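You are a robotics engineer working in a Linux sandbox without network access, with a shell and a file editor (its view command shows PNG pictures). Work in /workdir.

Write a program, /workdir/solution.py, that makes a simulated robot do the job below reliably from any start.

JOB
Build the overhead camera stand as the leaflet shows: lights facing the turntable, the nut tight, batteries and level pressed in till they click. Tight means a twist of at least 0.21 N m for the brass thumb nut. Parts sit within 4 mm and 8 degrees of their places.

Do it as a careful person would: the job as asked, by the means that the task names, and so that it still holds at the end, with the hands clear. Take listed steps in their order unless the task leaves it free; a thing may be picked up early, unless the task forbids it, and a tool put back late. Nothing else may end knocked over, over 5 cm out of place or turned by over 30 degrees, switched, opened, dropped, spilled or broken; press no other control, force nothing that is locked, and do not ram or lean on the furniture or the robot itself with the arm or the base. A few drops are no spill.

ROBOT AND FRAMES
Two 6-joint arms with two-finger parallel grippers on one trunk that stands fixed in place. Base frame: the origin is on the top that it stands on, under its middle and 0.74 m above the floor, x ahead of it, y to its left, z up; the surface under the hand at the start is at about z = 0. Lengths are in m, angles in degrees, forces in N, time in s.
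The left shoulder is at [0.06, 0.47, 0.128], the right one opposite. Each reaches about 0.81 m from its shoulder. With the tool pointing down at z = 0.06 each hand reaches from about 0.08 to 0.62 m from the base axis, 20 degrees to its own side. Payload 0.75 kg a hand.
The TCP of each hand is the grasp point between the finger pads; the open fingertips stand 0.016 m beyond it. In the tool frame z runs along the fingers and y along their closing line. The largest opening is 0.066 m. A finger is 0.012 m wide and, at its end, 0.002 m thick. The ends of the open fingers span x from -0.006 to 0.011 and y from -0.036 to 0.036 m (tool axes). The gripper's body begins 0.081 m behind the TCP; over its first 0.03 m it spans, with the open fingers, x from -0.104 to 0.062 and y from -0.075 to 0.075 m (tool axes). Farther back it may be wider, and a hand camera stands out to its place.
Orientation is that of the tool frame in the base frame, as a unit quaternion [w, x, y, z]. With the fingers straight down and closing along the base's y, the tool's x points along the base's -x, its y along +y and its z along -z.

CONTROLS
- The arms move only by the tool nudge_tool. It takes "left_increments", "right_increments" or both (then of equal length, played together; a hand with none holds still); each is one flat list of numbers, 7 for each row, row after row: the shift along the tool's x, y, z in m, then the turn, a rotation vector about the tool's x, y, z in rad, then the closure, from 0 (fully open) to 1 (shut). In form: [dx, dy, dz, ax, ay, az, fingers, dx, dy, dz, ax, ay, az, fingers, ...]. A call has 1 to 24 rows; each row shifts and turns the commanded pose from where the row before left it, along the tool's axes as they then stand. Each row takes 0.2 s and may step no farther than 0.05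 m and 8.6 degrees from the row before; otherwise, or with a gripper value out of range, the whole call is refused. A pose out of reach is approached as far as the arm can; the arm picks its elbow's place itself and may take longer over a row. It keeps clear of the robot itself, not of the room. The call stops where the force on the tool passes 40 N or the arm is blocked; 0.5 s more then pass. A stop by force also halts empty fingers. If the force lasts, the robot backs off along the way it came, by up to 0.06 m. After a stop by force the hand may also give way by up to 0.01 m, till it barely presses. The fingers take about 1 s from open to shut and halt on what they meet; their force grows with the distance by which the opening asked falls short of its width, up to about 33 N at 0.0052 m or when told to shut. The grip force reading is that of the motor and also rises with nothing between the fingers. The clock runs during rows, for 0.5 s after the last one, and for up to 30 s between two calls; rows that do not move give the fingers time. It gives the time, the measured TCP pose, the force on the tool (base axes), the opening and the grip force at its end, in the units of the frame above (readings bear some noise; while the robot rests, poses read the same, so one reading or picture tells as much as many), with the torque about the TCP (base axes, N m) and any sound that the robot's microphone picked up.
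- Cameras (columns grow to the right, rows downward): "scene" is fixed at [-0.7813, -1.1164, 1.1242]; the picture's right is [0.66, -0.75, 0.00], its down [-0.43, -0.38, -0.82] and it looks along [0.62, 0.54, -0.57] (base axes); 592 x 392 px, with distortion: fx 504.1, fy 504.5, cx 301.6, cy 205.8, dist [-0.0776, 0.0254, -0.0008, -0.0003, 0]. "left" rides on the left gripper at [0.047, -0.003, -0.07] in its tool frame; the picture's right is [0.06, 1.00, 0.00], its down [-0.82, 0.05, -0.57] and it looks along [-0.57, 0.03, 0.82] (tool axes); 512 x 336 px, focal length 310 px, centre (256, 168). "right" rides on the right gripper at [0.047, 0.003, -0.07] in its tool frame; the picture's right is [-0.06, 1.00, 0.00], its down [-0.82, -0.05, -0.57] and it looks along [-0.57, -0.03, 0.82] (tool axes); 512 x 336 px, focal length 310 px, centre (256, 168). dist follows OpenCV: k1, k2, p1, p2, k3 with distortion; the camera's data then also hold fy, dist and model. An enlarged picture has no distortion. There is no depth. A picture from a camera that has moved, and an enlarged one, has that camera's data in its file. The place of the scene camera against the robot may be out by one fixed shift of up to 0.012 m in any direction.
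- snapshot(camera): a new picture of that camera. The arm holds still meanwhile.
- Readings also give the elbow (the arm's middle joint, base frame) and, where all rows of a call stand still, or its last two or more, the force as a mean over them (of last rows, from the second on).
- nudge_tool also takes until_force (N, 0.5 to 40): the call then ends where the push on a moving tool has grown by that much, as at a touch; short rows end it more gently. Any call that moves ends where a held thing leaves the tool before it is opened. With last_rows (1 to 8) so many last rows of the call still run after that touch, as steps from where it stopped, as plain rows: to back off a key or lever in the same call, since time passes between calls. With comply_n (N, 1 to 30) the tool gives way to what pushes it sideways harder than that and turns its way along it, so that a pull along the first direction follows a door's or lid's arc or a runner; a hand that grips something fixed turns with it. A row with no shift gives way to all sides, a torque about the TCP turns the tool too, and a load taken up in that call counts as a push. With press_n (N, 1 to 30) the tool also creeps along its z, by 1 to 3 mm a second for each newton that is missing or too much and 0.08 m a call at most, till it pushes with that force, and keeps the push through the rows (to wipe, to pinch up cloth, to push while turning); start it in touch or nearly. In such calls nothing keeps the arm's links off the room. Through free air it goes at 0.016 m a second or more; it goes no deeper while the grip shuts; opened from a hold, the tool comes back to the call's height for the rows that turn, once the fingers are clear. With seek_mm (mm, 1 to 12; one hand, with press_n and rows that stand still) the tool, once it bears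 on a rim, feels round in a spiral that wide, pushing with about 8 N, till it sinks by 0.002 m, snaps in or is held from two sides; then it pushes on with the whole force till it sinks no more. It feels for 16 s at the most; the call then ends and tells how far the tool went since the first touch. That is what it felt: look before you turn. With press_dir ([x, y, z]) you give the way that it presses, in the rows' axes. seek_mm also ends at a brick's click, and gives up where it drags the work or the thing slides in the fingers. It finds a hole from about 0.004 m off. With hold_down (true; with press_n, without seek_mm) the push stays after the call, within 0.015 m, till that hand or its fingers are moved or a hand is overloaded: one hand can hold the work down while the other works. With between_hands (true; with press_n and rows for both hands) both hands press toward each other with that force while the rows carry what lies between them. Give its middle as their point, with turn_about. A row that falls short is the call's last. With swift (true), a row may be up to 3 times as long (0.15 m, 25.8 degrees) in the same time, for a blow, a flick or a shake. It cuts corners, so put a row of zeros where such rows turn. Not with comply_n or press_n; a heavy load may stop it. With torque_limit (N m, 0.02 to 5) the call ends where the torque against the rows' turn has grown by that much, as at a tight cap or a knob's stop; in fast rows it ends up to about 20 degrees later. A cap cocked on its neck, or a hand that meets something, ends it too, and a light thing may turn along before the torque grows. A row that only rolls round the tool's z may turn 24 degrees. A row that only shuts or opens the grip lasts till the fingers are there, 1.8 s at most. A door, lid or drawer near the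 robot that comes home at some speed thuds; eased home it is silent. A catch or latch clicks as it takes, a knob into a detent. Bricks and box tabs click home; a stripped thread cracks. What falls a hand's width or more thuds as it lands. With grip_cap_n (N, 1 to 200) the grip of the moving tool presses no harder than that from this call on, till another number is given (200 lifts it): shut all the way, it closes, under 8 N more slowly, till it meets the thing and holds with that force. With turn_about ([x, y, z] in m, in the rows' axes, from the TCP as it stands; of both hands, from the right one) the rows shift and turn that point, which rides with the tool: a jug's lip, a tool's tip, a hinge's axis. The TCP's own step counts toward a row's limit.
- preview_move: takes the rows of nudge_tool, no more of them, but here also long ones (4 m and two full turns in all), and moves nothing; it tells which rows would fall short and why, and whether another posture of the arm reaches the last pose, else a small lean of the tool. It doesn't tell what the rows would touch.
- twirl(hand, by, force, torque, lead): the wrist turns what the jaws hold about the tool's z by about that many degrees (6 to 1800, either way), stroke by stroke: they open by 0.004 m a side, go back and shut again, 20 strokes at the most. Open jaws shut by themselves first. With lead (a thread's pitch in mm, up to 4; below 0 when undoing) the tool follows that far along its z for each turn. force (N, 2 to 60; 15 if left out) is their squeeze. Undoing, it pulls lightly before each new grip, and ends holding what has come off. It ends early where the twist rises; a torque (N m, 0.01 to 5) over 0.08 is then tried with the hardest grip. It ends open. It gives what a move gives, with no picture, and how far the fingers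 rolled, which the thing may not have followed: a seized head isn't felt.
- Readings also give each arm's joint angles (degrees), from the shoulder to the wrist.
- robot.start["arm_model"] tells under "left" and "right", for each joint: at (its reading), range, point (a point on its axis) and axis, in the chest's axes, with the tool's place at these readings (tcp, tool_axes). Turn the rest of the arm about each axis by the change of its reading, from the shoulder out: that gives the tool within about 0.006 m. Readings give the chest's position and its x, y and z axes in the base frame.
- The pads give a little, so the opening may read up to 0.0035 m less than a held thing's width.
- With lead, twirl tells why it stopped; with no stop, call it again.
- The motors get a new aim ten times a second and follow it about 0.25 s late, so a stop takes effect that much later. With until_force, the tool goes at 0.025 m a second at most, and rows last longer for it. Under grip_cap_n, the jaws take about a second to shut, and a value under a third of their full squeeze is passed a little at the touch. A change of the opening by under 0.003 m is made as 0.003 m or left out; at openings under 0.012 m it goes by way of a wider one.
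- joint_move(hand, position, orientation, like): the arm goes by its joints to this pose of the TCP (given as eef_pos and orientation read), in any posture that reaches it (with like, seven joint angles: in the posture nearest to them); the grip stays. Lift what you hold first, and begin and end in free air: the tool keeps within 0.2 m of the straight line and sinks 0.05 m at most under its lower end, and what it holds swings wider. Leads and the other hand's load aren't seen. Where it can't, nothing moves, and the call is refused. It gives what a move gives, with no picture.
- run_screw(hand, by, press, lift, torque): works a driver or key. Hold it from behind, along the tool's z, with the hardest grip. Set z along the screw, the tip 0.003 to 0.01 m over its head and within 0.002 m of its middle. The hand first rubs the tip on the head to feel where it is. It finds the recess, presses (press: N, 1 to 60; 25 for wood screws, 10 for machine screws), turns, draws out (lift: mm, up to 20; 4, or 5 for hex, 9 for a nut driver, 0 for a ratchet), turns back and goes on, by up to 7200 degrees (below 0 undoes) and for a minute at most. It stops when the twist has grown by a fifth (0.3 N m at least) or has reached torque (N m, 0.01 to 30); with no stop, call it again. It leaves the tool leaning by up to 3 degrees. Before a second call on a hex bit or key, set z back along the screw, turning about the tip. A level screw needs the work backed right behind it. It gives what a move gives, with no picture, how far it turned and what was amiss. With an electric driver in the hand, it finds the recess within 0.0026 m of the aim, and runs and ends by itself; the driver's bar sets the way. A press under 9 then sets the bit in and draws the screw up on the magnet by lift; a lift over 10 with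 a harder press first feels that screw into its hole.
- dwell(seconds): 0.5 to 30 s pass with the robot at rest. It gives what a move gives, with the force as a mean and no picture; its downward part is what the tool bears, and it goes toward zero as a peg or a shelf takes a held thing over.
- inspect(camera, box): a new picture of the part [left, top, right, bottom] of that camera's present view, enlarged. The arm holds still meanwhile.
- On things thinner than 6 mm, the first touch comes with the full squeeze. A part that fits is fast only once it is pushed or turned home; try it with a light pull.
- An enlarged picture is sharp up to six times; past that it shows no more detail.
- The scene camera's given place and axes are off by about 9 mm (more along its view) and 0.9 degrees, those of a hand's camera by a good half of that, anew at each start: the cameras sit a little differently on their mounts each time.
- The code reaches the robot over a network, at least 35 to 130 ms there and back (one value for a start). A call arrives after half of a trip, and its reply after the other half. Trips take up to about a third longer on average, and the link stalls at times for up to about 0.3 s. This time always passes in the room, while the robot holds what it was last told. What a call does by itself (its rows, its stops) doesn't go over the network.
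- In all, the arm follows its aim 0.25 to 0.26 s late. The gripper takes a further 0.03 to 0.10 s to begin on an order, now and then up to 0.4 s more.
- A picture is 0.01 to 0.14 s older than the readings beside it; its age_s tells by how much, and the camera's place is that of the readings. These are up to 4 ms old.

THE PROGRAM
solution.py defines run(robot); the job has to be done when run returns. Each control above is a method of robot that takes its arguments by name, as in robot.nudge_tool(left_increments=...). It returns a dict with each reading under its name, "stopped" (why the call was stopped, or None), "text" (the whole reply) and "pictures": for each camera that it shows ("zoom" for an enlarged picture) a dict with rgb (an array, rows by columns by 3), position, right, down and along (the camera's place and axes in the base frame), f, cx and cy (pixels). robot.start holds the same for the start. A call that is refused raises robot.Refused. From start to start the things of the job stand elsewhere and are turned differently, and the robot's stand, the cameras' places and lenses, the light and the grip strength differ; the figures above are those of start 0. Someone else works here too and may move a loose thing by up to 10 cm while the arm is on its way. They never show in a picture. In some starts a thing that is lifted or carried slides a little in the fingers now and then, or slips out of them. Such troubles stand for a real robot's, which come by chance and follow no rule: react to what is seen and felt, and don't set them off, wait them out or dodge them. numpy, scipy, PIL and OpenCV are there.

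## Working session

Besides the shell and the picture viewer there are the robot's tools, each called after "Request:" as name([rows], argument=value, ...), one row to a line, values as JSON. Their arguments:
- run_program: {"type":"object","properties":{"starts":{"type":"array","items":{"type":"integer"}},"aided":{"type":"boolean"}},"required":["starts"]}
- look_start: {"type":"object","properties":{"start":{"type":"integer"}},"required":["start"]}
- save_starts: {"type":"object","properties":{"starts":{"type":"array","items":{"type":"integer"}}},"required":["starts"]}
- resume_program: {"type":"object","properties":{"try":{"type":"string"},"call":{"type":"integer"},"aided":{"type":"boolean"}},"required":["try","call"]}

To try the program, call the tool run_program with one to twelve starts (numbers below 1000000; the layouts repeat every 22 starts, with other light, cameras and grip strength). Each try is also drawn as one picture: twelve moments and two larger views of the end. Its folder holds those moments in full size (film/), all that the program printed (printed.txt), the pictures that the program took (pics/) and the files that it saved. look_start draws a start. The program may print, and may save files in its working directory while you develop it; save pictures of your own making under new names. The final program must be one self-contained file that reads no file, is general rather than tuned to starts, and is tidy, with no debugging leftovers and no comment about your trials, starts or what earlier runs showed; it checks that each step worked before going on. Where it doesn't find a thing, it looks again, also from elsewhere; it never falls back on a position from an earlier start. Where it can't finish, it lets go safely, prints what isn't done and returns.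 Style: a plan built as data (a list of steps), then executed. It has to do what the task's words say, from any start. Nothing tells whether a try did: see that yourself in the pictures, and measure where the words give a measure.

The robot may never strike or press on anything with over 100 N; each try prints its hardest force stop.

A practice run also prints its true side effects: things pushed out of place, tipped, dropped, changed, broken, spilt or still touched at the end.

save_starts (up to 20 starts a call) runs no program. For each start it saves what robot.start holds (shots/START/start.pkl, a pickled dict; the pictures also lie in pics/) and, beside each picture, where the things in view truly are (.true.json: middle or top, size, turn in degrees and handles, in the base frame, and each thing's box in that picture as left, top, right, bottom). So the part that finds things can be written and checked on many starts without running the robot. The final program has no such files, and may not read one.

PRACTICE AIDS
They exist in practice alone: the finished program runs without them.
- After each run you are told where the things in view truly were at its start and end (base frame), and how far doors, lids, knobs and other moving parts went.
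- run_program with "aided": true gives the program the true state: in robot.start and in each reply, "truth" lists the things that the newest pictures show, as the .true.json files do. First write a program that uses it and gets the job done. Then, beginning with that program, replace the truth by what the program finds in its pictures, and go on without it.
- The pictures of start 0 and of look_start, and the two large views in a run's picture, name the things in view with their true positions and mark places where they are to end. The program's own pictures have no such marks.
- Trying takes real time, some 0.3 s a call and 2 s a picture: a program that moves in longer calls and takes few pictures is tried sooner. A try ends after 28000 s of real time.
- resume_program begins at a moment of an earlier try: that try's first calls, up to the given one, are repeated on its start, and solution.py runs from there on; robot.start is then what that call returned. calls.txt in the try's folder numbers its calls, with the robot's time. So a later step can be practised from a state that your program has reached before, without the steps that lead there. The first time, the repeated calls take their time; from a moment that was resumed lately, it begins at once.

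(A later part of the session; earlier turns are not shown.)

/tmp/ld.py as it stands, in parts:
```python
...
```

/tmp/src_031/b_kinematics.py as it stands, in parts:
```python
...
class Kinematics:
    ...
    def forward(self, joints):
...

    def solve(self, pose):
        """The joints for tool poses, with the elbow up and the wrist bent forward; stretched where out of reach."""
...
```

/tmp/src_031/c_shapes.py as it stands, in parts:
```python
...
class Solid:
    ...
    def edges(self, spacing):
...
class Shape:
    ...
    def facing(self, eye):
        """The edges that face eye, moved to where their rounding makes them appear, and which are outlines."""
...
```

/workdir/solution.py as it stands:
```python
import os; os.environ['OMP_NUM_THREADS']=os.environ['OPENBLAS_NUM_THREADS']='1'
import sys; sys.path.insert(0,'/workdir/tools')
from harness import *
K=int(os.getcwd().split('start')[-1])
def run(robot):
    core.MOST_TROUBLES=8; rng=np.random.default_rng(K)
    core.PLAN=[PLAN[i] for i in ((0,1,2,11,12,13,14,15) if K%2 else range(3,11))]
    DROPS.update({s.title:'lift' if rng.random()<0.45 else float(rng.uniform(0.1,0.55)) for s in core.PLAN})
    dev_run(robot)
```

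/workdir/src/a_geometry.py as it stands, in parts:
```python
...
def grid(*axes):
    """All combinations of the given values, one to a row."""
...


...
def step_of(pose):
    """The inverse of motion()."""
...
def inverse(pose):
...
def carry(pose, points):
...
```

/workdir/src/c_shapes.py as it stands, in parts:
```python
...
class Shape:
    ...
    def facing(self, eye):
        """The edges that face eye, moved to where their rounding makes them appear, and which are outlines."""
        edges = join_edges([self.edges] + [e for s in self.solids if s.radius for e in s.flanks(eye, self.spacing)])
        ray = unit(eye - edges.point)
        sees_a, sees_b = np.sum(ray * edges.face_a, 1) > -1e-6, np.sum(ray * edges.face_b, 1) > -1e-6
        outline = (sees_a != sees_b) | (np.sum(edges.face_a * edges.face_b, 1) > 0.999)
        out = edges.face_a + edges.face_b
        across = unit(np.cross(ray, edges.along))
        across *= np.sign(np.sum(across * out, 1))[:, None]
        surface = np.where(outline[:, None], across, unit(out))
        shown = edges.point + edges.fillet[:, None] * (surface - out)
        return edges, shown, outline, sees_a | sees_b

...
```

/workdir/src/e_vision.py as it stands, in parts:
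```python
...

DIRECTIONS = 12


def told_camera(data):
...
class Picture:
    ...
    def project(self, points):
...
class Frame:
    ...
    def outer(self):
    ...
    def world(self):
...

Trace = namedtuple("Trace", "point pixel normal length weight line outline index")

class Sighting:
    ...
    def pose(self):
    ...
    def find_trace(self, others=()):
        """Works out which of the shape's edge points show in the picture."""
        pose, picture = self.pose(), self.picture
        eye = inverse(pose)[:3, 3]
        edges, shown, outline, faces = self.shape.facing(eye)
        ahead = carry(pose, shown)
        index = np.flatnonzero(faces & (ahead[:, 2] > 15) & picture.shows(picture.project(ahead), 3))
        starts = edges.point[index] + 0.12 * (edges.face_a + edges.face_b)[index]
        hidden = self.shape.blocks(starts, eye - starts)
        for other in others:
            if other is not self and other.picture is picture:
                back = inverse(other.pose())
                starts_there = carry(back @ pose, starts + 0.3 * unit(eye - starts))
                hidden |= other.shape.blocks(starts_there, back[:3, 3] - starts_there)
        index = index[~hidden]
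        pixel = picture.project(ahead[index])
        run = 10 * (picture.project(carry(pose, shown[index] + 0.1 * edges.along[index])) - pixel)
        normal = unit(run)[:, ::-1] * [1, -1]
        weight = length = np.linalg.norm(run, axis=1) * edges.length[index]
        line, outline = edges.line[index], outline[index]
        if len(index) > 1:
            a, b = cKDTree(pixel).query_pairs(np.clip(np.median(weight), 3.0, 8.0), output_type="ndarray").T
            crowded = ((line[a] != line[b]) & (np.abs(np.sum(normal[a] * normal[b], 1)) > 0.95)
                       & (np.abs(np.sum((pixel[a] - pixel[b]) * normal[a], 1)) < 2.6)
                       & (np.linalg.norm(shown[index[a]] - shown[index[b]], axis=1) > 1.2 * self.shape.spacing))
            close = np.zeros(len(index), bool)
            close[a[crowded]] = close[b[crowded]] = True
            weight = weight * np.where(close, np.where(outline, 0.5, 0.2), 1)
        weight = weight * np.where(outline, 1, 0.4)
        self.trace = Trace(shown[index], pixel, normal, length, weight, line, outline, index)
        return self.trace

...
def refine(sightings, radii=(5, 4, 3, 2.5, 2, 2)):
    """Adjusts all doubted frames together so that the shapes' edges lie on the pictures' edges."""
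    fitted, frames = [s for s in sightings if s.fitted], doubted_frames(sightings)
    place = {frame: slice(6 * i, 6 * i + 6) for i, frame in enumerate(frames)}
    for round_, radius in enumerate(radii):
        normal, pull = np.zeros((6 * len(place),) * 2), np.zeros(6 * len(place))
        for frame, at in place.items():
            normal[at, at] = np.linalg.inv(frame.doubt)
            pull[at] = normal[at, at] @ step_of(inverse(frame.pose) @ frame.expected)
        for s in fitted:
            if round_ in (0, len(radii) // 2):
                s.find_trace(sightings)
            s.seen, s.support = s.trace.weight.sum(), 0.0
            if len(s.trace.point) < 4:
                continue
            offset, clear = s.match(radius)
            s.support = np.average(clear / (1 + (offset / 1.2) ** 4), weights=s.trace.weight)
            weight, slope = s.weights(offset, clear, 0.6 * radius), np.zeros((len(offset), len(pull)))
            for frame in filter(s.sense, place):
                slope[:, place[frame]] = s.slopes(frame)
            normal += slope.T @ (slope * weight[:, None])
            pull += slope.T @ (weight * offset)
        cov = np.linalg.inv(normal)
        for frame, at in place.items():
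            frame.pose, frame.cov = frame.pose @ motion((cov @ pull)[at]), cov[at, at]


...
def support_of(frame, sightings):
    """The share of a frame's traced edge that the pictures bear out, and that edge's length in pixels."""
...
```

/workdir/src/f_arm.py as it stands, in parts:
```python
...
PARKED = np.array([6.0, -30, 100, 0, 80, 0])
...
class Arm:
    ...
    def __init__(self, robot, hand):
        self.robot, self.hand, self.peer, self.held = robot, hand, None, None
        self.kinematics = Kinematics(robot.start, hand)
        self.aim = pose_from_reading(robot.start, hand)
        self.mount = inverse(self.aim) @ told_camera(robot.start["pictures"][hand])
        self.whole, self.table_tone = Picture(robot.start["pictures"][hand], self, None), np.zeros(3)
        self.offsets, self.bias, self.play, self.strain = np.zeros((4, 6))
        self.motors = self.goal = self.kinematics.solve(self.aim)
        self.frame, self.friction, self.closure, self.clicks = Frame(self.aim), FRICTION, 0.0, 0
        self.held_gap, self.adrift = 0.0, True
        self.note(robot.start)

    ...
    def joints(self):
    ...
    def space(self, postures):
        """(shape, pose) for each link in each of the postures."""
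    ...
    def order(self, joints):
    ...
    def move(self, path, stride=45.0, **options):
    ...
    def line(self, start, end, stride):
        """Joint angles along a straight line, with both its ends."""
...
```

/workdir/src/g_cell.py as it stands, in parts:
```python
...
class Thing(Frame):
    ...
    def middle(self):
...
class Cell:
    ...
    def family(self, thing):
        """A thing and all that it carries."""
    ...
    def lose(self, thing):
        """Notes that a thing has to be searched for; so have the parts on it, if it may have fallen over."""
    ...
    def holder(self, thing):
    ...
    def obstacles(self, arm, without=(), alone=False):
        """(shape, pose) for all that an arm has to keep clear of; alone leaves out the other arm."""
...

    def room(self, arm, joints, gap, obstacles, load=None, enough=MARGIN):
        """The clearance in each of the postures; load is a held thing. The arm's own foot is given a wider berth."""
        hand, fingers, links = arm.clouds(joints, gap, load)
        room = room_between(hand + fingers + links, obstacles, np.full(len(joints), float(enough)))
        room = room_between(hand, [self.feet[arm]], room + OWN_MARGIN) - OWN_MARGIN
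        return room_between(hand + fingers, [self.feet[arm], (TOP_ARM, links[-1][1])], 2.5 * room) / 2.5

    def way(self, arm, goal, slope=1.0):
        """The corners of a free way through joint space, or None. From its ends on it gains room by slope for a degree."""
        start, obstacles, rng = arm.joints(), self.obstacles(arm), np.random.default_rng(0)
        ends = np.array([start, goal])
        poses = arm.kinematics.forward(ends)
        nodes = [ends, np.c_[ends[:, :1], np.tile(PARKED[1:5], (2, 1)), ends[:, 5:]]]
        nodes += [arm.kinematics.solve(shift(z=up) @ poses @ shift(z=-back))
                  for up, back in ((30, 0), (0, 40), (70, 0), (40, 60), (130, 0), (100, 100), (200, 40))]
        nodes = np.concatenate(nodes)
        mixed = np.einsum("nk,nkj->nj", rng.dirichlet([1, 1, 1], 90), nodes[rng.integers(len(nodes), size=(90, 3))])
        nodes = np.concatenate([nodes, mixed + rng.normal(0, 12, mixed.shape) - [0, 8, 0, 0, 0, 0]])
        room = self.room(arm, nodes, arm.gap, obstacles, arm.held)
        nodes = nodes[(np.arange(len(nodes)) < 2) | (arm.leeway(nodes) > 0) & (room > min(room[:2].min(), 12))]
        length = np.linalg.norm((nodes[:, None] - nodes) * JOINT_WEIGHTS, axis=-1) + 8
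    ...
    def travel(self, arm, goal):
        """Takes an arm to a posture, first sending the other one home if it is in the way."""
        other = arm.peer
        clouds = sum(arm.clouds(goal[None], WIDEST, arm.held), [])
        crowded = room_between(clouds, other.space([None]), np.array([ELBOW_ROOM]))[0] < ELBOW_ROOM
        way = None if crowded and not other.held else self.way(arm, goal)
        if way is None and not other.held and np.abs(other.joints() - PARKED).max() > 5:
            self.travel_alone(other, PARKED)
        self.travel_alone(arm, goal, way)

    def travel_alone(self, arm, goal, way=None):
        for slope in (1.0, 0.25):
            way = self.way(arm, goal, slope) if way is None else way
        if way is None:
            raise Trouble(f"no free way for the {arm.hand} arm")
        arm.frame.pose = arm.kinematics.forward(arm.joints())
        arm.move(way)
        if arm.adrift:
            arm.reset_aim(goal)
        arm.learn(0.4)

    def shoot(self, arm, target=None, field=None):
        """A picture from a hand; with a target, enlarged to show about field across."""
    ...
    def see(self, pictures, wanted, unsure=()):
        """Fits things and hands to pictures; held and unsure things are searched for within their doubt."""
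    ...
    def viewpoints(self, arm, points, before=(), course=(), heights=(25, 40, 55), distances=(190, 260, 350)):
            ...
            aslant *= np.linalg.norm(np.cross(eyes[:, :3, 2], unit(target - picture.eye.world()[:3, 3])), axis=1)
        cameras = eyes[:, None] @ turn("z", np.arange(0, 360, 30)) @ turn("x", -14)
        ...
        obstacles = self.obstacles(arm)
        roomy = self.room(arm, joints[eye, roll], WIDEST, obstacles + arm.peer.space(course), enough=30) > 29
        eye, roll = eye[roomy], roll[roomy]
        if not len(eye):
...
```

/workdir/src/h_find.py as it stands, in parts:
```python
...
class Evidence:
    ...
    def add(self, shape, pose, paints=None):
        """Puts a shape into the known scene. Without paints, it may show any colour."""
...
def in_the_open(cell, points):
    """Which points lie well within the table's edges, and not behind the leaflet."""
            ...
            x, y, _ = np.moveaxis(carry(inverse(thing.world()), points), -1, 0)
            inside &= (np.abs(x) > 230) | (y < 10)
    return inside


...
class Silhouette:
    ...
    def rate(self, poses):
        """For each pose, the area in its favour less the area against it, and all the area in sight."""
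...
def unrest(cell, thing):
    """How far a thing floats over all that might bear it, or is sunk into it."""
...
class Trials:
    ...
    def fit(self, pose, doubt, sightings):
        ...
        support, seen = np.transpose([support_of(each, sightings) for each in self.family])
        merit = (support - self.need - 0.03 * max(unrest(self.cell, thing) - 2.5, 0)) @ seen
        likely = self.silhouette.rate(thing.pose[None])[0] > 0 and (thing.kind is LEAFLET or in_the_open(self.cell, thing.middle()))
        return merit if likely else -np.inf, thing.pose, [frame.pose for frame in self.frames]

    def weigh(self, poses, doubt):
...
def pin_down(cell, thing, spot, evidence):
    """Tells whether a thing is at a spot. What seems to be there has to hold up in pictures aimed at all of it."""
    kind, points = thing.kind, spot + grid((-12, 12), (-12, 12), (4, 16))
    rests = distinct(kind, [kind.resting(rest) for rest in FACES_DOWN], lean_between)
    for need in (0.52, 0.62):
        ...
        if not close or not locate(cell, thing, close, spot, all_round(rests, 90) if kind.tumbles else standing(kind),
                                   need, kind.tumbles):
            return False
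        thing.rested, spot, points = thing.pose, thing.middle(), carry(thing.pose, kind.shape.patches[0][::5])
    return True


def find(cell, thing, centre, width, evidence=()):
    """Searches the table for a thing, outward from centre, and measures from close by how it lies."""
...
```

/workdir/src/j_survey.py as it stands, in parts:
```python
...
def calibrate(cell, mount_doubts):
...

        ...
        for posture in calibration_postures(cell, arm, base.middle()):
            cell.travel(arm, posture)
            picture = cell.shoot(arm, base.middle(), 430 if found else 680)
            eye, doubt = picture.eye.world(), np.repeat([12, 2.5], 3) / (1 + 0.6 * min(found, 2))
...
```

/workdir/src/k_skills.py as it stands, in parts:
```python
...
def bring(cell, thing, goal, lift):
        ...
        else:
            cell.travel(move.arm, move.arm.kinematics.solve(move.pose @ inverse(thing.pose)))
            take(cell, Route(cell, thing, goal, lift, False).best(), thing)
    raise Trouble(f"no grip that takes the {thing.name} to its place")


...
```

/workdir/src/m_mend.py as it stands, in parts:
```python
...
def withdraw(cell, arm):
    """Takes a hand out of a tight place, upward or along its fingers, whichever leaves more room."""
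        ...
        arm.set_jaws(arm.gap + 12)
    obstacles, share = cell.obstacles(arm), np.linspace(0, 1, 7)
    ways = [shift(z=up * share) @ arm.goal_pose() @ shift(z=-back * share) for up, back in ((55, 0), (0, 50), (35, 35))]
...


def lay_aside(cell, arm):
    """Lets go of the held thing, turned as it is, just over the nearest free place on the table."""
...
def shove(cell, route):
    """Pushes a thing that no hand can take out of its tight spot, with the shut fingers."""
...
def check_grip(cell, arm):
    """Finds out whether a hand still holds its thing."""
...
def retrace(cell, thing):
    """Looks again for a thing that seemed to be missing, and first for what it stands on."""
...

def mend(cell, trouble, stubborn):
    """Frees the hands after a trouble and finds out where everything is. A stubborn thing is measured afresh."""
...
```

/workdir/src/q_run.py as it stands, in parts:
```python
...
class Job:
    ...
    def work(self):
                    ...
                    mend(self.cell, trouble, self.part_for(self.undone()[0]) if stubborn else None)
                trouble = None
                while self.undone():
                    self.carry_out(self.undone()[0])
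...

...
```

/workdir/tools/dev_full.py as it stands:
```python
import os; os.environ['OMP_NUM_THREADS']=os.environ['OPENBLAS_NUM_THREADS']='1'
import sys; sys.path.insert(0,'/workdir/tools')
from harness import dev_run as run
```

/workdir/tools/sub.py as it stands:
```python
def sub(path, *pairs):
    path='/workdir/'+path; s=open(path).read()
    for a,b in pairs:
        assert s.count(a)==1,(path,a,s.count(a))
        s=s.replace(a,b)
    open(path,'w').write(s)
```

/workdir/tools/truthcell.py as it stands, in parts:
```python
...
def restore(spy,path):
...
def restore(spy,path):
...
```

View /workdir/pics/m.png

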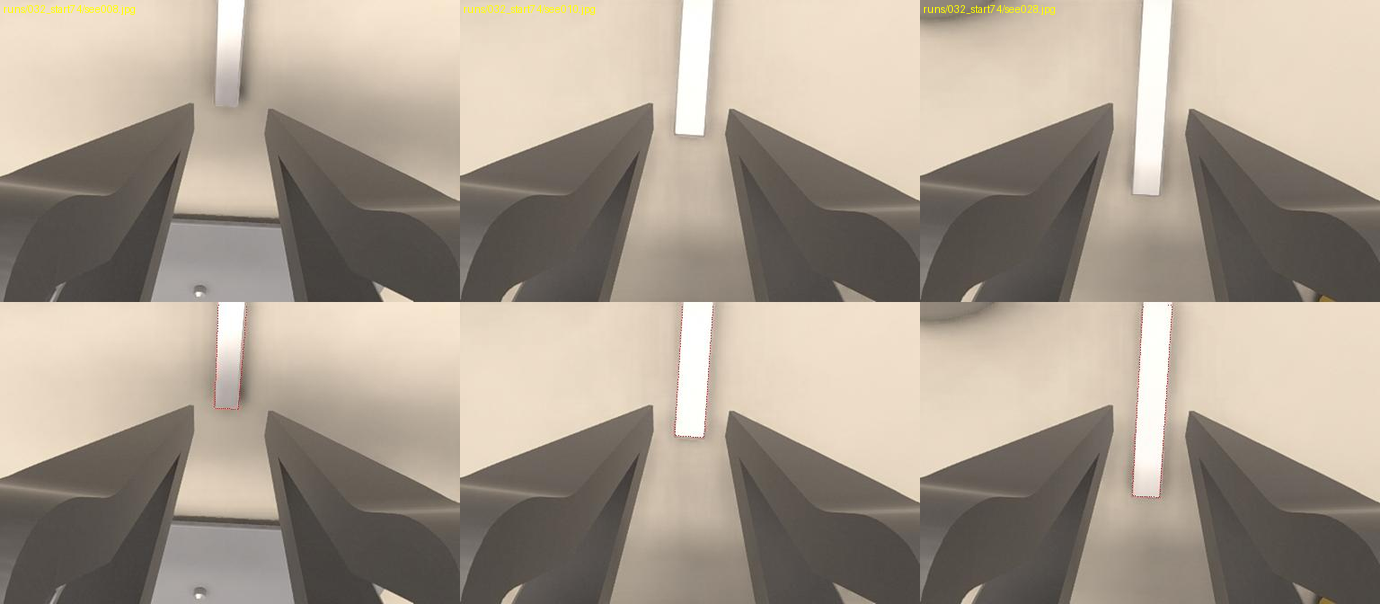

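```bash
cd /workdir; grep -n -B12 -A6 "passed its limit" runs/032_start66/log.txt | cut -c1-250; grep -n -B9 -A3 "TROUBLE the left arm was stopped (out" runs/032_start70/log.txt | cut -c1-330;  grep -n -B7 -A3 "TROUBLE the light post is not where" runs/032_start72/log.txt | cut -c1-330; grep -n "SHOVE" runs/032_*/log.txt
```

```text
304-   locate 13 daylight diffuser [ 235. -325.   12.] True
305-   see 64 4.0s base 0.83/620 d[-0.1, 0.2, 0.1, 0.0, -0.0, -0.2] rack 0.92/1276 d[-1.1, -0.8, -0.0, -0.5, 0.3, -0.0] card 0.94/141 d[0.0, -0.9, 0.2, 0.4, -0.8, 0.4] turntable 0.87/437 d[-0.5, -0.2, -0.3, -0.8, -0.1, -0.1] eyes [[2.2, 0.9, -0.2, 0.
306-   locate 14 daylight diffuser [ 226. -320.    2.] True
307-  FOUND [ 226. -320.    2.] lean 90 true [11.4  0.4  0. ] tilt 90 yaw -114.0 call 560
308-== checkpoint right_diffuser_560 call 560 t 1258.9
309-## right diffuser real 2267 cpu 399 mem 392
310-  take daylight diffuser right to seat tilt 30 pad [ 0.  6. 35.] call 560
311-   see 65 0.4s diffuser 0.97/709 d[0.3, -0.1, -1.1, -0.1, 0.4, -0.0] eyes [[-0.1, -0.3, -1.2, -0.1, 0.2, -0.0]]
312-      run [0.5 0.2 0.1]
313-   settle right 2 calls miss [0.53 0.24 0.1 ] ang 0.39 bias [-0.38 -1.   -0.32  0.16  0.13 -0.28] fric [0.3  0.83 0.4  0.13 0.09 0.3 ]
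314-   see 66 0.3s diffuser 0.97/572 d[0.4, 0.0, 0.1, 0.0, 0.0, -0.0] eyes [[0.1, -0.3, 0.1, -0.0, -0.0, -0.0]]
315-      run [-1.5  0.2  1.5]
316:   ! 572 nudge_tool stopped in row 1 (right hand): the force on the tool passed its limit at 53 N (the readings are from after the stop); the commanded pose is now the measured one right joints allow a turn about the tool's z of: [220.0, -60.0]|s
317-  TROUBLE the fingers didn't close on the daylight diffuser < work carry_out put_in bring take
318-== checkpoint mend_575 call 575 t 1295.7
319-  find daylight diffuser [ 226. -322.    2.] call 575
320-   see 67 5.1s base 0.73/1070 d[0.2, 0.0, 0.1, -0.0, -0.0, 0.1] rack 0.73/1290 d[0.8, 0.4, -0.0, -0.1, 0.0, -0.2] post 0.87/105 d[-0.0, -0.1, -0.0, -0.4, 0.0, -1.6] turntable 0.90/406 d[1.1, 0.5, -0.0, 0.4, 0.1, 0.0] light 0.94/109 d[-0.1, -0.0, 
321-   locate 15 daylight diffuser [ 226. -322.    2.] True
322-   see 68 4.5s base 0.84/974 d[0.3, 0.1, 0.1, 0.0, -0.0, -0.2] rack 0.90/971 d[-0.3, 0.2, -0.1, -0.2, 0.1, 0.0] post 0.93/35 d[-0.3, 0.3, -0.1, 0.1, -0.1, 0.0] turntable 0.90/371 d[-0.1, -1.8, 0.1, 0.2, -0.1, 0.0] light 0.95/92 d[-0.1, -0.0, -0.1
393-  take light battery left to table tilt 45 pad [ 0.  2. 11.] call 776
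394-   see 86 0.4s battery 0.96/532 d[-1.4, 0.0, 0.6, 0.0, -0.0, -0.1] eyes [[-0.2, 0.9, -0.7, -0.2, -0.1, 0.1]]
395-      run [ 1.9  0.2 -1.3]
396-      run [0.8 2.1 0.3]
397-      run [ 0.8 -1.5 -0.6]
398-      run [-0.   1.1 -0.1]
399-   settle left 8 calls miss [-0.02  1.07 -0.11] ang 0.40 bias [ 1.56 -2.08 -0.05  0.78  0.67  0.95] fric [0.31 0.52 0.43 0.16 0.25 0.32]
400-   see 87 0.5s battery 0.88/364 d[0.1, -0.1, -0.8, -0.2, -0.0, -0.0] eyes [[-0.7, -0.0, -0.0, -0.0, 0.4, 0.0]]
401-   ! 791 nudge_tool None left hand out of reach, approached as far as the arm can: row 8 (row 8: the arm would meet the robot's body; short by 0.004 m and 0.0 degrees)|left joints allow a turn about the tool's z of: [0.0, -160.0]
402:  TROUBLE the left arm was stopped (out of reach) < work carry_out put_in bring take close_in run_in move
403-== checkpoint mend_791 call 791 t 1878.7
404-== checkpoint right_battery_792 call 792 t 1881.2
405-## right battery real 3002 cpu 587 mem 808
19-   locate 2 light post [284. 489.   4.] True
20-  FOUND [283. 488.   6.] lean 90 true [ 7.  -1.7  0.3] tilt 90 yaw 59.0 call 96
21-== checkpoint left_post_96 call 96 t 226.9
22-## left post real 468 cpu 75 mem 335
23-  take light post left to seat tilt 16 pad [-0. -2. 21.] call 96
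24-   see 5 1.5s column 0.97/165 d[-0.5, -0.6, 0.0, -0.1, 0.4, -0.5] post 0.10/382 d[1.2, 0.1, 1.9, 0.1, 0.3, 0.1] block 0.89/579 d[-0.4, 1.3, 0.2, 0.2, -0.3, -0.0] eyes [[-1.4, -0.6, 1.3, -0.2, -0.0, -0.1]]
25-   see 6 1.1s column 0.96/172 d[0.4, -0.2, -0.0, 0.7, -0.3, -0.1] post 0.10/390 d[-0.3, -0.1, -1.1, -0.0, 0.0, -0.0] block 0.88/566 d[0.2, 0.0, -0.0, -0.4, 0.1, -0.0] eyes [[-0.4, -0.4, -0.3, 0.4, -0.0, 0.1]]
26:  TROUBLE the light post is not where it was < work carry_out put_in bring take confirm
27-== checkpoint mend_99 call 99 t 247.1
28-  retrace light post
29-   see 7 3.9s post 0.97/125 d[-0.1, 0.0, 0.0, -0.4, -0.2, 0.6] column 0.85/832 d[-0.6, 0.0, 0.0, -0.9, 0.2, -0.2] post 0.14/916 d[3.4, 0.5, 2.0, 0.7, -1.4, -0.9] block 0.91/1391 d[-0.5, 0.5, -0.1, 0.3, 0.1, 0.2] eyes [[0.5, 1.2, -1.2, -0.2, 0.1, 0.1], [-0.9, 0.9, -3.2, 0.3, 0.3, 0.1]]
runs/032_start68/log.txt:30:  SHOVE light post [314. 392.   5.] -> [287. 403.   5.] calls 99 107
runs/032_start68/log.txt:495:  SHOVE light battery [552. 219.   3.] -> [597. 258.   3.] calls 848 857
runs/032_start69/log.txt:77:  SHOVE white bounce card [ 333. -267.   12.] -> [ 282. -298.   12.] calls 173 182
runs/032_start69/log.txt:321:  SHOVE brass thumb nut [370. -46.  18.] -> [ 392. -164.   18.] calls 571 583
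runs/032_start70/log.txt:100:  SHOVE light post [384. 556.   6.] -> [414. 552.   6.] calls 295 303
runs/032_start70/log.txt:114:  SHOVE light post [393. 560.   6.] -> [422. 552.   6.] calls 316 324
runs/032_start70/log.txt:128:  SHOVE light post [422. 553.   6.] -> [396. 568.   6.] calls 338 346
runs/032_start70/log.txt:143:  SHOVE light post [390. 567.   6.] -> [419. 560.   6.] calls 359 369
runs/032_start70/log.txt:162:  SHOVE light post [418. 558.   6.] -> [389. 565.   6.] calls 387 399
runs/032_start70/log.txt:177:  SHOVE light post [411. 557.   6.] -> [531. 546.   6.] calls 412 423
runs/032_start70/log.txt:195:  SHOVE light post [484. 573.   4.] -> [476. 632.   4.] calls 441 451
runs/032_start72/log.txt:141:  SHOVE light post [531.  71.   7.] -> [539.  42.   7.] calls 360 370
```

```bash
cd /workdir; export OMP_NUM_THREADS=1; rm -rf /tmp/src_032; cp -r src /tmp/src_032; python3 - <<'E'
import sys; sys.path.insert(0,'tools')
from sub import sub
sub('src/c_shapes.py',
('''"""The edges that face eye, moved to where their rounding makes them appear, and which are outlines."""''',
 '''"""The edges, where their rounding makes them appear, which way is out of the outline, and which face eye."""'''),
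("return edges, shown, outline, sees_a | sees_b","return edges, shown, across * outline[:, None], sees_a | sees_b"))
sub('src/e_vision.py',
("DIRECTIONS = 12\n","DIRECTIONS = 12\nSWELL = 0.2  # glare and shade make a whole outline seem about that much too wide or too narrow\n"),
('"point pixel normal length weight line outline index"','"point pixel normal length weight line outline swell index"'),
("edges, shown, outline, faces = self.shape.facing(eye)","edges, shown, outward, faces = self.shape.facing(eye)"),
("""        run = 10 * (picture.project(carry(pose, shown[index] + 0.1 * edges.along[index])) - pixel)
""","""        run, out = (10 * (picture.project(carry(pose, shown[index] + 0.1 * way[index])) - pixel)
                    for way in (edges.along, outward))
"""),
("line, outline = edges.line[index], outline[index]","line, outline, swell = edges.line[index], outward[index].any(1), np.sum(out * normal, 1)"),
("weight, line, outline, index)\n","weight, line, outline, swell, index)\n"),
("""            normal += slope.T @ (slope * weight[:, None])
            pull += slope.T @ (weight * offset)
""","""            swell = weight * s.trace.swell / np.sqrt(weight @ s.trace.swell ** 2 + SWELL ** -2)
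            weighted = slope.T * weight - np.outer(swell @ slope, swell)
            normal, pull = normal + weighted @ slope, pull + weighted @ offset
"""))
sub('src/h_find.py',
("(np.abs(x) > 230) | (y < 10)","(np.abs(x) > 230) | (y < 1)"),
("""        merit = (support - self.need - 0.03 * max(unrest(self.cell, thing) - 2.5, 0)) @ seen
        likely = self.silhouette.rate(thing.pose[None])[0] > 0 and (thing.kind is LEAFLET or in_the_open(self.cell, thing.middle()))
        return merit if likely else -np.inf, thing.pose, [frame.pose for frame in self.frames]
""","""        score, total = np.ravel(self.silhouette.rate(thing.pose[None]))
        need = self.need + 0.03 * max(unrest(self.cell, thing) - 2.5, 0) + 0.4 * max(0.05 - score / (total + 1), 0)
        possible = thing.kind is LEAFLET or in_the_open(self.cell, thing.middle())
        return (support - need) @ seen if possible else -np.inf, thing.pose, [frame.pose for frame in self.frames]
"""))
sub('src/f_arm.py',
("self.held_gap, self.adrift = 0.0, True","self.held_gap, self.adrift, self.trail = 0.0, True, [PARKED]"))
sub('src/g_cell.py',
("""    def room(self, arm,""","""    def ghosts(self):
        \"\"\"(shape, pose) for the lost things as they last rested, for they may well be there still.\"\"\"
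        return [(thing.shape, thing.rested) for thing in self.lost]

    def room(self, arm,"""),
("start, obstacles, rng = arm.joints(), self.obstacles(arm), np.random.default_rng(0)\n        ends = np.array([start, goal])",
 "ends, rng = np.array([arm.joints(), goal]), np.random.default_rng(0)\n        obstacles = self.obstacles(arm) + self.ghosts()"),
("nodes = [ends, np.c_[","nodes = [ends, arm.trail, np.c_["),
("""            self.travel_alone(other, PARKED)
""","""            home = self.way(other, PARKED)
            if home is None:
                self.travel_alone(arm, PARKED)
            self.travel_alone(other, PARKED, home)
"""),
("""        arm.frame.pose = arm.kinematics.forward(arm.joints())
        arm.move(way)""","""        arm.frame.pose, arm.trail = arm.kinematics.forward(arm.joints()), [*arm.trail[-4:], arm.joints(), *way[:-1]]
        arm.move(way)"""),
("""        roomy = self.room(arm, joints[eye, roll], WIDEST, obstacles + arm.peer.space(course), enough=30) > 29
""","""        shunned = obstacles + self.ghosts() + arm.peer.space(course)
        roomy = self.room(arm, joints[eye, roll], WIDEST, shunned, enough=30) > 29
"""))
sub('src/k_skills.py',
("""            cell.travel(move.arm, move.arm.kinematics.solve(move.pose @ inverse(thing.pose)))
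""","""            cell.travel(move.arm.peer, PARKED)
            cell.travel(move.arm, move.arm.kinematics.solve(move.pose @ inverse(thing.pose)))
"""))
sub('src/j_survey.py',
("""            cell.travel(arm, posture)
            picture = cell.shoot(arm, base""","""            way = cell.way(arm, posture)
            if way is None:
                continue
            cell.travel_alone(arm, posture, way)
            picture = cell.shoot(arm, base"""))
s=open('src/m_mend.py').read()
s=s[:s.index('def mend(')]+'''def account_for(cell):
    """Finds the lost things, and looks again at those that may have been knocked."""
    cleared = {thing for thing in cell.things if thing.kind is LEAFLET or cell.holder(thing)}
    while cell.lost or cell.suspects:
        thing = next(iter(cell.lost or cell.suspects))
        if thing in cell.lost:
            find(cell, thing, cell.lost[thing], 110)
            del cell.lost[thing]
        elif cell.suspects.pop(0) not in cleared:
            retrace(cell, thing)
        cleared.add(thing)


def mend(cell, trouble, stubborn):
    """Frees the hands after a trouble and finds out where everything is. A stubborn thing is measured afresh."""
    for arm in cell.arms:
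        if arm.held:
            check_grip(cell, arm)
    for arm in cell.arms:
        withdraw(cell, arm)
    if isinstance(trouble, Missing) and trouble.thing not in cell.lost:
        retrace(cell, trouble.thing)
    if isinstance(trouble, Stuck):
        stubborn = trouble.route.thing
        if not cell.holder(stubborn):
            shove(cell, trouble.route)
    fresh = stubborn in cell.lost
    account_for(cell)
    if stubborn and cell.holder(stubborn):
        lay_aside(cell, cell.holder(stubborn))
    elif stubborn and not fresh:
        cell.lose(stubborn)
'''
s=s.replace("obstacles, share = cell.obstacles(arm), np.linspace(0, 1, 7)","obstacles, share = cell.obstacles(arm) + cell.ghosts(), np.linspace(0, 1, 7)")
open('src/m_mend.py','w').write(s)
sub('src/q_run.py',
("""                trouble = None
                while""","""                account_for(self.cell)
                trouble = None
                while"""))
E
cat tools/truthcell.py | head -40; cat tools/core.py | head -30
```

```text
"""dev: build a Cell from truth lists"""
import sys; sys.path.insert(0,'/workdir/tools')
from core import *
KINDS={k.name:k for k in list(globals().values()) if isinstance(k,Kind)}
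class FakeRobot:
    def __init__(s,start): s.start=start
def merge(lists):
    T=[]
    for L in lists:
        for t in L:
            if not any(u['name']==t['name'] and np.linalg.norm(np.subtract(u['centre'],t['centre']))<.01 for u in T): T.append(t)
    return T
def saved_truth(k): return merge([json.load(open(f))['things'] for f in glob.glob(f'/workdir/shots/{k}/pics/*.true.json')])
def truth_pose(t):
    kind=KINDS[t['name']]; c=np.array(t['centre'])*1000; R=turn('z',t['yaw']+(180 if kind in(LIGHT,BRACKET) else 0))
    if kind is BATTERY and t['tilt']>45: R=R@LYING
    m=kind.shape.middle.copy()
    if kind is BASE: m[2]=30.5
    return shift(*c)@R@shift(*-m)
def fill(cell,T):
    by=lambda n:[t for t in T if t['name']==n]
    def add(kind,pose,parent=None):
        th=Thing(kind,pose)
        if parent: th.anchor(pose,spread((1,1,.3,1.5,1.5,2)),parent)
        else: th.lie_at(pose)
        cell.things.append(th); return th
    for t in T:
        k=KINDS.get(t['name'])
        if k in(BASE,TURNTABLE,LIGHT,BATTERY,BRACKET,NUT,CAMERA,LEVEL):
            P=truth_pose(t); P[2,3]=k.resting(np.block([[P[:3,:3],np.zeros((3,1))],[np.zeros(3),1]]))[2,3] if k is not BASE else 0
            th=add(k,P)
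            if k is BASE: cell.base=th
    p=[np.array(t['centre'][:2])*1000 for t in by('light post')]; d=p[1]-p[0]
    block=add(BLOCK,shift(*(p[0]+p[1])/2)@turn('z',np.degrees(np.arctan2(d[1],d[0]))))
    for k,x in((POST,-55),(COLUMN,0),(POST,55)): add(k,shift(x,0,6),block)
    b=by('black bounce card')[0]; c=np.array(b['centre'][:2])*1000; d=c-np.array(by('daylight diffuser')[0]['centre'][:2])*1000
    R=turn('z',b['yaw']); R=R if R[:2,1]@d>0 else R@turn('z',180)
    rack=add(RACK,shift(*c)@R@shift(y=-66))
    for k,y in((DIFFUSER,-66),(DIFFUSER,-22),(WHITE_CARD,22),(BLACK_CARD,66)): add(k,shift(0,y,6),rack)

"""dev: load src modules (a..upto) into one namespace"""
import glob, os, pickle, sys, json
import numpy as np, cv2
from PIL import Image
np.set_printoptions(precision=2,suppress=True,linewidth=200)
for _f in sorted(glob.glob('/workdir/src/[a-z]_*.py')):
    exec(compile(open(_f).read(),_f,'exec'),globals())
def overlay(pic, sightings, scale=2, gamma=0.6, crop=None):
    im=(255*(pic.rgb/255.)**gamma).astype(np.uint8)
    im=cv2.resize(im,None,fx=scale,fy=scale,interpolation=cv2.INTER_CUBIC)
    cols=[(255,0,0),(0,255,0),(0,120,255),(255,255,0),(255,0,255),(0,255,255)]
    k=0
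    for s in sightings:
        if s.picture is not pic or not s.fitted: continue
        t=s.find_trace(sightings)
        for u,v in t.pixel:
            x,y=int((u+.5)*scale),int((v+.5)*scale)
            im[y:y+1,x:x+1]=cols[k%6]
            if scale>=2: im[y:y+2,x:x+2]=cols[k%6]
        k+=1
    return im
def sheet(ims,out,cols=3,labels=None,scale=1.0):
    h=max(i.shape[0] for i in ims); w=max(i.shape[1] for i in ims)
    M=np.zeros((h*((len(ims)+cols-1)//cols),w*cols,3),np.uint8)
    for k,i in enumerate(ims):
        i=np.ascontiguousarray(i).copy()
        if labels: cv2.putText(i,str(labels[k]),(4,16),cv2.FONT_HERSHEY_SIMPLEX,0.5,(255,255,0),1,cv2.LINE_AA)
        M[(k//cols)*h:(k//cols)*h+i.shape[0],(k%cols)*w:(k%cols)*w+i.shape[1]]=i
    if scale!=1: M=cv2.resize(M,None,fx=scale,fy=scale,interpolation=cv2.INTER_AREA)
    Image.fromarray(M).save(out if '/' in out else '/workdir/pics/'+out)
```

```bash
cd /workdir; export OMP_NUM_THREADS=1; python3 - <<'E'
import sys; sys.path.insert(0,'tools')
from sub import sub
sub('src/g_cell.py',
("""        return [(thing.shape, thing.rested) for thing in self.lost]
""","""        return [(each.shape, thing.rested @ inverse(thing.world()) @ each.world())
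                for thing in self.lost for each in self.family(thing)]
"""))
E
echo "Arm.trail=[PARKED]" >> tools/truthcell.py
cat > tools/seebench.py <<'E'
"""seebench.py GLOB N: reruns saved Cell.see calls with SWELL off/on"""
import sys,time; sys.path.insert(0,'/workdir/tools')
import core
from truthcell import *
F=sorted(glob.glob(sys.argv[1])); F=F[::max(1,len(F)//int(sys.argv[2]))]
for f in F:
    out=[]
    for sw in (1e-3,0.2):
        core.SWELL=sw; cell,pics,wanted,fresh=restore(None,f); S=cell.see(pics,wanted,fresh)
        W=sorted(wanted,key=lambda t:cell.things.index(t)); held=[t for t in W if cell.holder(t)]
        ref=held[0].world() if held else pics[-1].eye.parent.world()
        rel={t.name+str(cell.things.index(t)):carry(inverse(t.world()),ref[:3,3]) for t in W if t not in held and support_of(t,S)[1]>150}
        out.append((rel,np.round(step_of(inverse(pics[-1].eye.parent.expected)@pics[-1].eye.parent.pose)[:3],1)))
    d={k.split()[-1]:np.round(out[1][0][k]-v,1).tolist() for k,v in out[0][0].items() if k in out[1][0]}
    print(f[-25:-7],len(pics),'held' if held else '',out[0][1],out[1][1],d,flush=True)
E
python3 tools/seebench.py 'runs/032_start74/see0[012][089].pkl.gz' 9 | cut -c1-200 & python3 tools/seebench.py 'runs/032_start7[35]/see*.pkl.gz' 30 | cut -c1-200 > /tmp/o2; wait; cat /tmp/o2
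```

```text
032_start74/see008 1  [-0.8 -0.1 -3.7] [-1.2 -0.  -1.4] {'post8': [-2.3, -0.1, 0.8]}
032_start74/see009 1  [ 1.1  0.3 -4.2] [-0.2  0.3 -1.4] {'post8': [-3.2, -0.0, -0.4]}
032_start74/see010 1  [ 2.6 -0.3 -5.4] [ 0.3 -0.3 -1.2] {'post8': [-4.8, -0.5, -0.1]}
032_start74/see018 2  [ 3.  -1.2  2.3] [ 2.9 -1.1 -0.6] {'base0': [1.0, -0.6, 2.8]}
032_start74/see019 3  [ 0.4 -0.6 -2.5] [ 0.4 -0.7 -2. ] {'leaflet1': [0.3, -0.0, -0.5], 'turntable11': [1.2, -0.3, -0.0], 'arm12': [-0.1, 0.2, -0.6], 'light13': [-0.2, 0.1, -0.5], 'light14': [-0.1, 0.
032_start74/see020 3  [ 1.4 -1.3 -2. ] [ 1.3 -1.1 -1.8] {'leaflet1': [-0.8, 0.9, 1.2], 'rack2': [0.1, 0.6, -0.2], 'turntable11': [0.3, 0.2, 0.2], 'arm12': [0.3, 0.0, 0.0], 'light14': [0.5, -0.2, -0.1]
032_start74/see028 1  [ 4.  -0.3 -5.1] [ 1.  -0.2 -0.7] {'post8': [-5.5, -0.0, 1.0]}
032_start74/see029 1  [ 1.5  0.1 -3.7] [ 0.3  0.1 -1. ] {'post8': [-3.0, -0.1, -0.6]}
032_start73/see001 1  [-0.4  0.1  0.7] [-0.4  0.1  0.7] {'turntable11': [0.0, -0.0, 0.0]}
032_start73/see008 3 held [-0.1 -0.3 -0. ] [-0.1 -0.3  0. ] {'base0': [0.0, 0.0, -0.1]}
032_start73/see015 1  [-0.3  0.2 -0.4] [-0.1  0.1 -0.3] {'rack2': [-0.3, -0.5, 0.0], 'card5': [-0.1, -0.2, -0.1]}
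032_start73/see022 3  [ 0.9 -0.5  0.8] [ 0.9 -0.5  0.8] {'base0': [0.0, 0.1, 0.0], 'card5': [-0.0, -0.1, -0.1], 'turntable11': [0.2, -0.1, 0.4]}
032_start73/see029 3 held [-0.3  0.5 -0. ] [-0.2  0.5  0.1] {'base0': [-0.4, 0.0, -0.1], 'turntable11': [-0.4, 0.0, 0.0]}
032_start73/see036 3  [ 2.   2.2 -1.2] [ 1.8  2.2 -0.9] {'block7': [-0.2, 0.2, -0.1], 'post8': [-1.0, -1.5, -0.2], 'post10': [0.2, -0.0, -0.3], 'arm12': [-0.3, 0.1, -0.2], 'light13': [-0.1, -0.2, -0.1
032_start73/see043 1  [-0.   0.  -0.2] [-0.   0.  -0.3] {'arm12': [-0.0, 0.0, 0.0]}
032_start73/see050 3 held [0.1 0.1 0.4] [0.3 0.4 0.7] {'base0': [-0.3, 0.0, -0.3], 'column9': [0.3, -0.2, -0.3]}
032_start73/see057 1  [-0.9  0.3  0.6] [-1.   0.2  0.5] {'base0': [0.0, 0.1, 0.0], 'turntable11': [-0.0, 0.1, 0.0], 'nut18': [0.0, -0.0, -0.1]}
032_start73/see064 2  [0.  1.  0.1] [ 0.1  0.8 -1.2] {'base0': [1.3, -0.4, 0.7], 'column9': [-3.5, -6.1, 0.7], 'arm12': [-1.1, 0.5, 1.1], 'nut18': [1.6, -0.5, 0.5]}
032_start73/see071 2  [-0.3  0.1 -0. ] [-0.2 -0.2 -0.7] {'base0': [0.8, -0.1, 0.2], 'column9': [0.7, -0.5, 0.3], 'arm12': [-0.8, -0.1, 0.9], 'nut18': [1.3, 0.1, 0.3]}
032_start73/see078 3  [0.3 0.6 1.3] [0.3 0.1 1.9] {'base0': [-0.8, -0.1, -0.3], 'leaflet1': [0.9, 5.3, 0.1], 'rack2': [-0.3, -0.0, -0.4], 'card6': [-1.0, 0.0, -0.4], 'level19': [0.2, -0.6, -0.3]}
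032_start73/see085 1  [ 0.8 -0.5 -1. ] [ 0.7 -0.5 -1.1] {'rack2': [0.2, 0.1, 0.0], 'level19': [-0.1, 0.1, 0.1]}
032_start73/see092 3 held [0.1 0.3 0.2] [0.1 0.2 0.1] {'base0': [0.2, 0.1, -0.3], 'column9': [0.1, -0.1, -0.5], 'arm12': [-0.1, -0.1, -0.3], 'camera17': [-0.5, -0.1, -1.1], 'nut18': [0.2, 0.0, -0.4]}
032_start73/see099 2  [ 1.2  0.2 -1.2] [ 0.4 -0.5  0.2] {'base0': [-0.6, 0.7, -1.6], 'card6': [-1.3, -0.2, -1.0], 'turntable11': [-1.3, 0.1, -0.8]}
032_start75/see005 1  [0.3 0.2 1.4] [0.3 0.2 1.4] {'turntable11': [-0.0, 0.0, -0.0]}
032_start75/see012 3  [-0.3 -2.  -0.6] [ 0.3 -1.7 -0.2] {'rack2': [0.7, 1.3, -0.2], 'diffuser3': [-0.1, 0.9, -0.2], 'diffuser4': [-0.1, 0.2, -0.2], 'card6': [0.1, 0.5, -1.3]}
032_start75/see019 3  [ 0.3 -0.2 -3.1] [ 0.4 -0.2 -2.2] {'rack2': [0.4, 0.4, -0.8], 'diffuser3': [-0.6, 2.5, -1.3], 'diffuser4': [-0.4, 0.8, -1.4], 'card6': [-1.5, 1.4, -1.2], 'level19': [0.2, -0.7, -
032_start75/see026 3  [ 0.5  0.  -0. ] [ 0.7  0.1 -0.1] {'base0': [-0.1, 0.0, 0.2], 'card5': [-0.0, -0.1, 0.1], 'turntable11': [0.5, -0.3, 0.4]}
032_start75/see033 3 held [ 0.1 -0.   0.4] [ 0.1  0.1 -0.1] {'base0': [-1.3, -1.0, 1.4], 'turntable11': [-1.1, -0.8, 3.0]}
032_start75/see040 3  [ 0.2  0.3 -1.2] [ 0.3  0.2 -1. ] {'block7': [-0.1, 0.2, -0.1], 'post8': [-0.6, -1.4, -0.3], 'post10': [-0.1, 0.2, -0.1], 'arm12': [-0.2, -0.1, -0.2], 'light13': [0.2, 0.1, -0.2]
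032_start75/see047 1  [0.4 0.2 0.8] [0.4 0.2 0.7] {'arm12': [0.0, -0.0, 0.1]}
032_start75/see054 3 held [-0.6  0.5  0.5] [-0.9  0.6  0.5] {'base0': [-0.3, 0.5, 0.1], 'column9': [-0.1, -0.2, -0.4]}
032_start75/see061 3  [-0.4  0.1 -0.4] [-0.3 -0.1 -0.5] {'base0': [0.1, -0.1, 0.1], 'turntable11': [0.3, 0.3, 0.6]}
032_start75/see068 3 held [-0.3 -0.3  0.1] [-0.5 -0.3  0.2] {'base0': [0.1, 0.1, -0.1], 'column9': [0.1, 0.1, -0.4], 'arm12': [0.0, -0.1, -0.0]}
032_start75/see075 2  [0.1 0.2 0. ] [ 0.1 -0.   0. ] {'base0': [0.2, 0.1, 0.2], 'column9': [-0.2, -0.0, 0.3], 'arm12': [-0.2, -0.9, 0.2], 'nut18': [-0.2, -1.1, 0.1]}
032_start75/see082 1  [-0.3 -0.2  1.1] [-0.3 -0.4  1.5] {'base0': [-0.1, -0.4, -0.4], 'leaflet1': [0.2, 0.1, -0.4], 'camera17': [-0.0, 0.0, -0.5]}
032_start75/see089 3 held [-0.9  0.1  0.3] [-0.9  0.1  0.3] {'base0': [-0.0, -0.0, 0.1], 'arm12': [-0.0, 0.1, 0.1]}
032_start75/see096 3  [ 0.5 -1.1  0.4] [ 0.6 -1.   0.3] {'base0': [-0.1, 0.0, 0.2]}
032_start75/see103 1  [ 0.2  0.1 -0. ] [ 0.2  0.1 -0.3] {'level19': [0.1, -0.0, 0.5]}
032_start75/see110 2  [ 1.  -0.2 -0.2] [ 1.  -0.1 -0.1] {'base0': [-0.0, -0.0, -0.2], 'card5': [0.4, -1.3, -0.2], 'turntable11': [0.2, -0.2, 0.0]}
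```

```bash
cd /workdir; export OMP_NUM_THREADS=1; python3 tools/locbench.py index | tail -3; (timeout 500 python3 tools/locbench.py pos 0/2 "post" "column" > /tmp/o1 &  timeout 500 python3 tools/locbench.py neg 0/2 032_ > /tmp/o2; wait); grep -v "^right" /tmp/o1 | cut -c1-170; grep -c "^right" /tmp/o1; grep -v "^none" /tmp/o2 | cut -c1-170; grep -c "^none" /tmp/o2
```

```text
277 219 Counter({'light post': 54, 'panel light': 31, 'daylight diffuser': 30, 'camera column': 24, 'white bounce card': 22, 'black bounce card': 21, 'camera arm': 19, 'turntable': 19, 'light battery': 19, 'brass thumb nut': 15, 'bubble level': 14, 'small camera': 9})
WRONG 032_start72/loc039 post e11 0/0 7s [] 0.70/893:11,0 0.70/902:12,0 0.64/1086:24,0
TOTAL 38 of 39 428s
38
right 032_start66/loc005 light e1 0/0 22s [] 0.88/1791:1,0 0.87/1788:1,0 0.87/1784:1,0
WRONG 032_start68/loc017 battery e999 90/None 6s [] 0.90/1331:0,90 0.79/1330:0,90 0.78/1333:0,90
WRONG 032_start68/loc019 battery e999 90/None 6s [] 0.92/1191:0,90 0.89/1199:0,90 0.87/1212:0,90
right 032_start69/loc015 nut e2 180/180 10s [] 0.84/1262:1,180 0.84/1149:2,180 0.83/1163:2,180
WRONG 032_start70/loc048 battery e999 90/None 6s [] 0.94/1374:0,90 0.81/1378:0,90 0.78/1386:0,90
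right 032_start72/loc003 post e2 90/90 9s [] 0.80/907:2,90 0.78/906:3,89 0.71/943:4,90
right 032_start72/loc044 diffuser e1 90/90 10s [] 0.96/444:2,90 0.95/443:1,90 0.80/379:6,84
WRONG 032_start72/loc049 battery e999 90/None 9s [] 0.93/1374:0,91 0.93/1374:0,89 0.93/1373:0,91
TOTAL 40 of 44 272s
36
```

```bash
cd /workdir; export OMP_NUM_THREADS=1; python3 /tmp/ld.py -v 72/39 | cut -c1-150; python3 /tmp/ld.py 70/3 70/5 72/6 73/7 72/29 | cut -c1-150
```

```text
72/39 light post [309. 425.  65.] truth [[284.0, 106.0, 51.0, 0], [315.0, 423.0, 46.0, 0]] table (np.float64(-75.0), np.float64(725.0), np.float64(-71
    alone merit 129.3 [309. 424.  70.] lean 180 [   0.64 1081.51] unrest 1.3 col [ 215. 2600.] True
    alone merit 146.8 [309. 425.  61.] lean 0 [  0.68 925.41] unrest 1.2 col [ 161. 2429.] True
    tog merit 167.6 [309. 424.  57.] lean 0 [  0.71 885.94] unrest 1.8 col [ 138. 2290.] True
  -> True
70/3 light post [164. 620.  46.] truth [[171.0, 620.0, 46.0, 0], [280.0, 618.0, 46.0, 0]] table (np.float64(-75.0), np.float64(725.0), np.float64(-525
    tog merit 185.7 [164. 620.  46.] lean 0 [  0.88 800.56] unrest 0.1 col [-613. 2301.] True
  -> True
70/5 light post [165. 620.  46.] truth [[171.0, 620.0, 46.0, 0], [280.0, 618.0, 46.0, 0]] table (np.float64(-75.0), np.float64(725.0), np.float64(-525
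    tog merit 304.7 [165. 620.  46.] lean 1 [  0.9  852.92] unrest 0.1 col [   4. 2221.] True
  -> True
72/6 light post [308. 424.  45.] truth [[284.0, 106.0, 51.0, 0], [315.0, 423.0, 46.0, 0]] table (np.float64(-75.0), np.float64(725.0), np.float64(-715
    tog merit 302.4 [308. 424.  45.] lean 0 [  0.91 849.35] unrest 0.2 col [ -62. 2263.] True
  -> True
73/7 camera column [260. 476.  99.] truth [[256.0, 476.0, 100.0, 0]] table (np.float64(-75.0), np.float64(725.0), np.float64(-675.0), np.float64(735.0
    tog merit 316.9 [259. 476.  99.] lean 0 [  0.92 856.09] unrest 0.5 col [-147. 6953.] True
    tog merit -382.6 [260. 600.  53.] lean 3 [  0.66 372.46] unrest 41.5 col [1687. 3582.] True
    tog merit -412.8 [260. 603.  28.] lean 179 [  0.63 315.3 ] unrest 50.0 col [1761. 3189.] True
    tog merit -129.8 [259. 476.  74.] lean 180 [  0.89 666.62] unrest 20.0 col [-393. 6308.] True
  -> True
72/29 light post [532.  67.   6.] truth [[284.0, 106.0, 51.0, 0], [315.0, 423.0, 46.0, 0]] table (np.float64(-75.0), np.float64(725.0), np.float64(-71
    tog merit -inf [533. 118.  15.] lean 92 [  0.54 849.63] unrest 1.3 col [ 629. 2985.] False
    tog merit -inf [531.  72.   6.] lean 90 [  0.85 563.36] unrest 1.3 col [ 512. 2882.] False
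    tog merit -inf [531.  61.  10.] lean 103 [  0.49 745.27] unrest 6.5 col [ 570. 2806.] False
  -> False
```

```bash
cd /workdir; export OMP_NUM_THREADS=1; python3 - <<'E'
import sys; sys.path.insert(0,'tools')
from sub import sub
sub('src/h_find.py',
("""    kind, points = thing.kind, spot + grid((-12, 12), (-12, 12), (4, 16))
""","""    kind, points, rested = thing.kind, spot + grid((-12, 12), (-12, 12), (4, 16)), thing.rested
"""),
("""                                   need, kind.tumbles):
            return False
""","""                                   need, kind.tumbles):
            thing.rested = rested
            return False
"""))
E
cp tools/dev_full.py solution.py; python3 tools/stockbench.py runs/032_start70
```

```text
runs/032_start70 30s ['UNSEEN bubble level']
```

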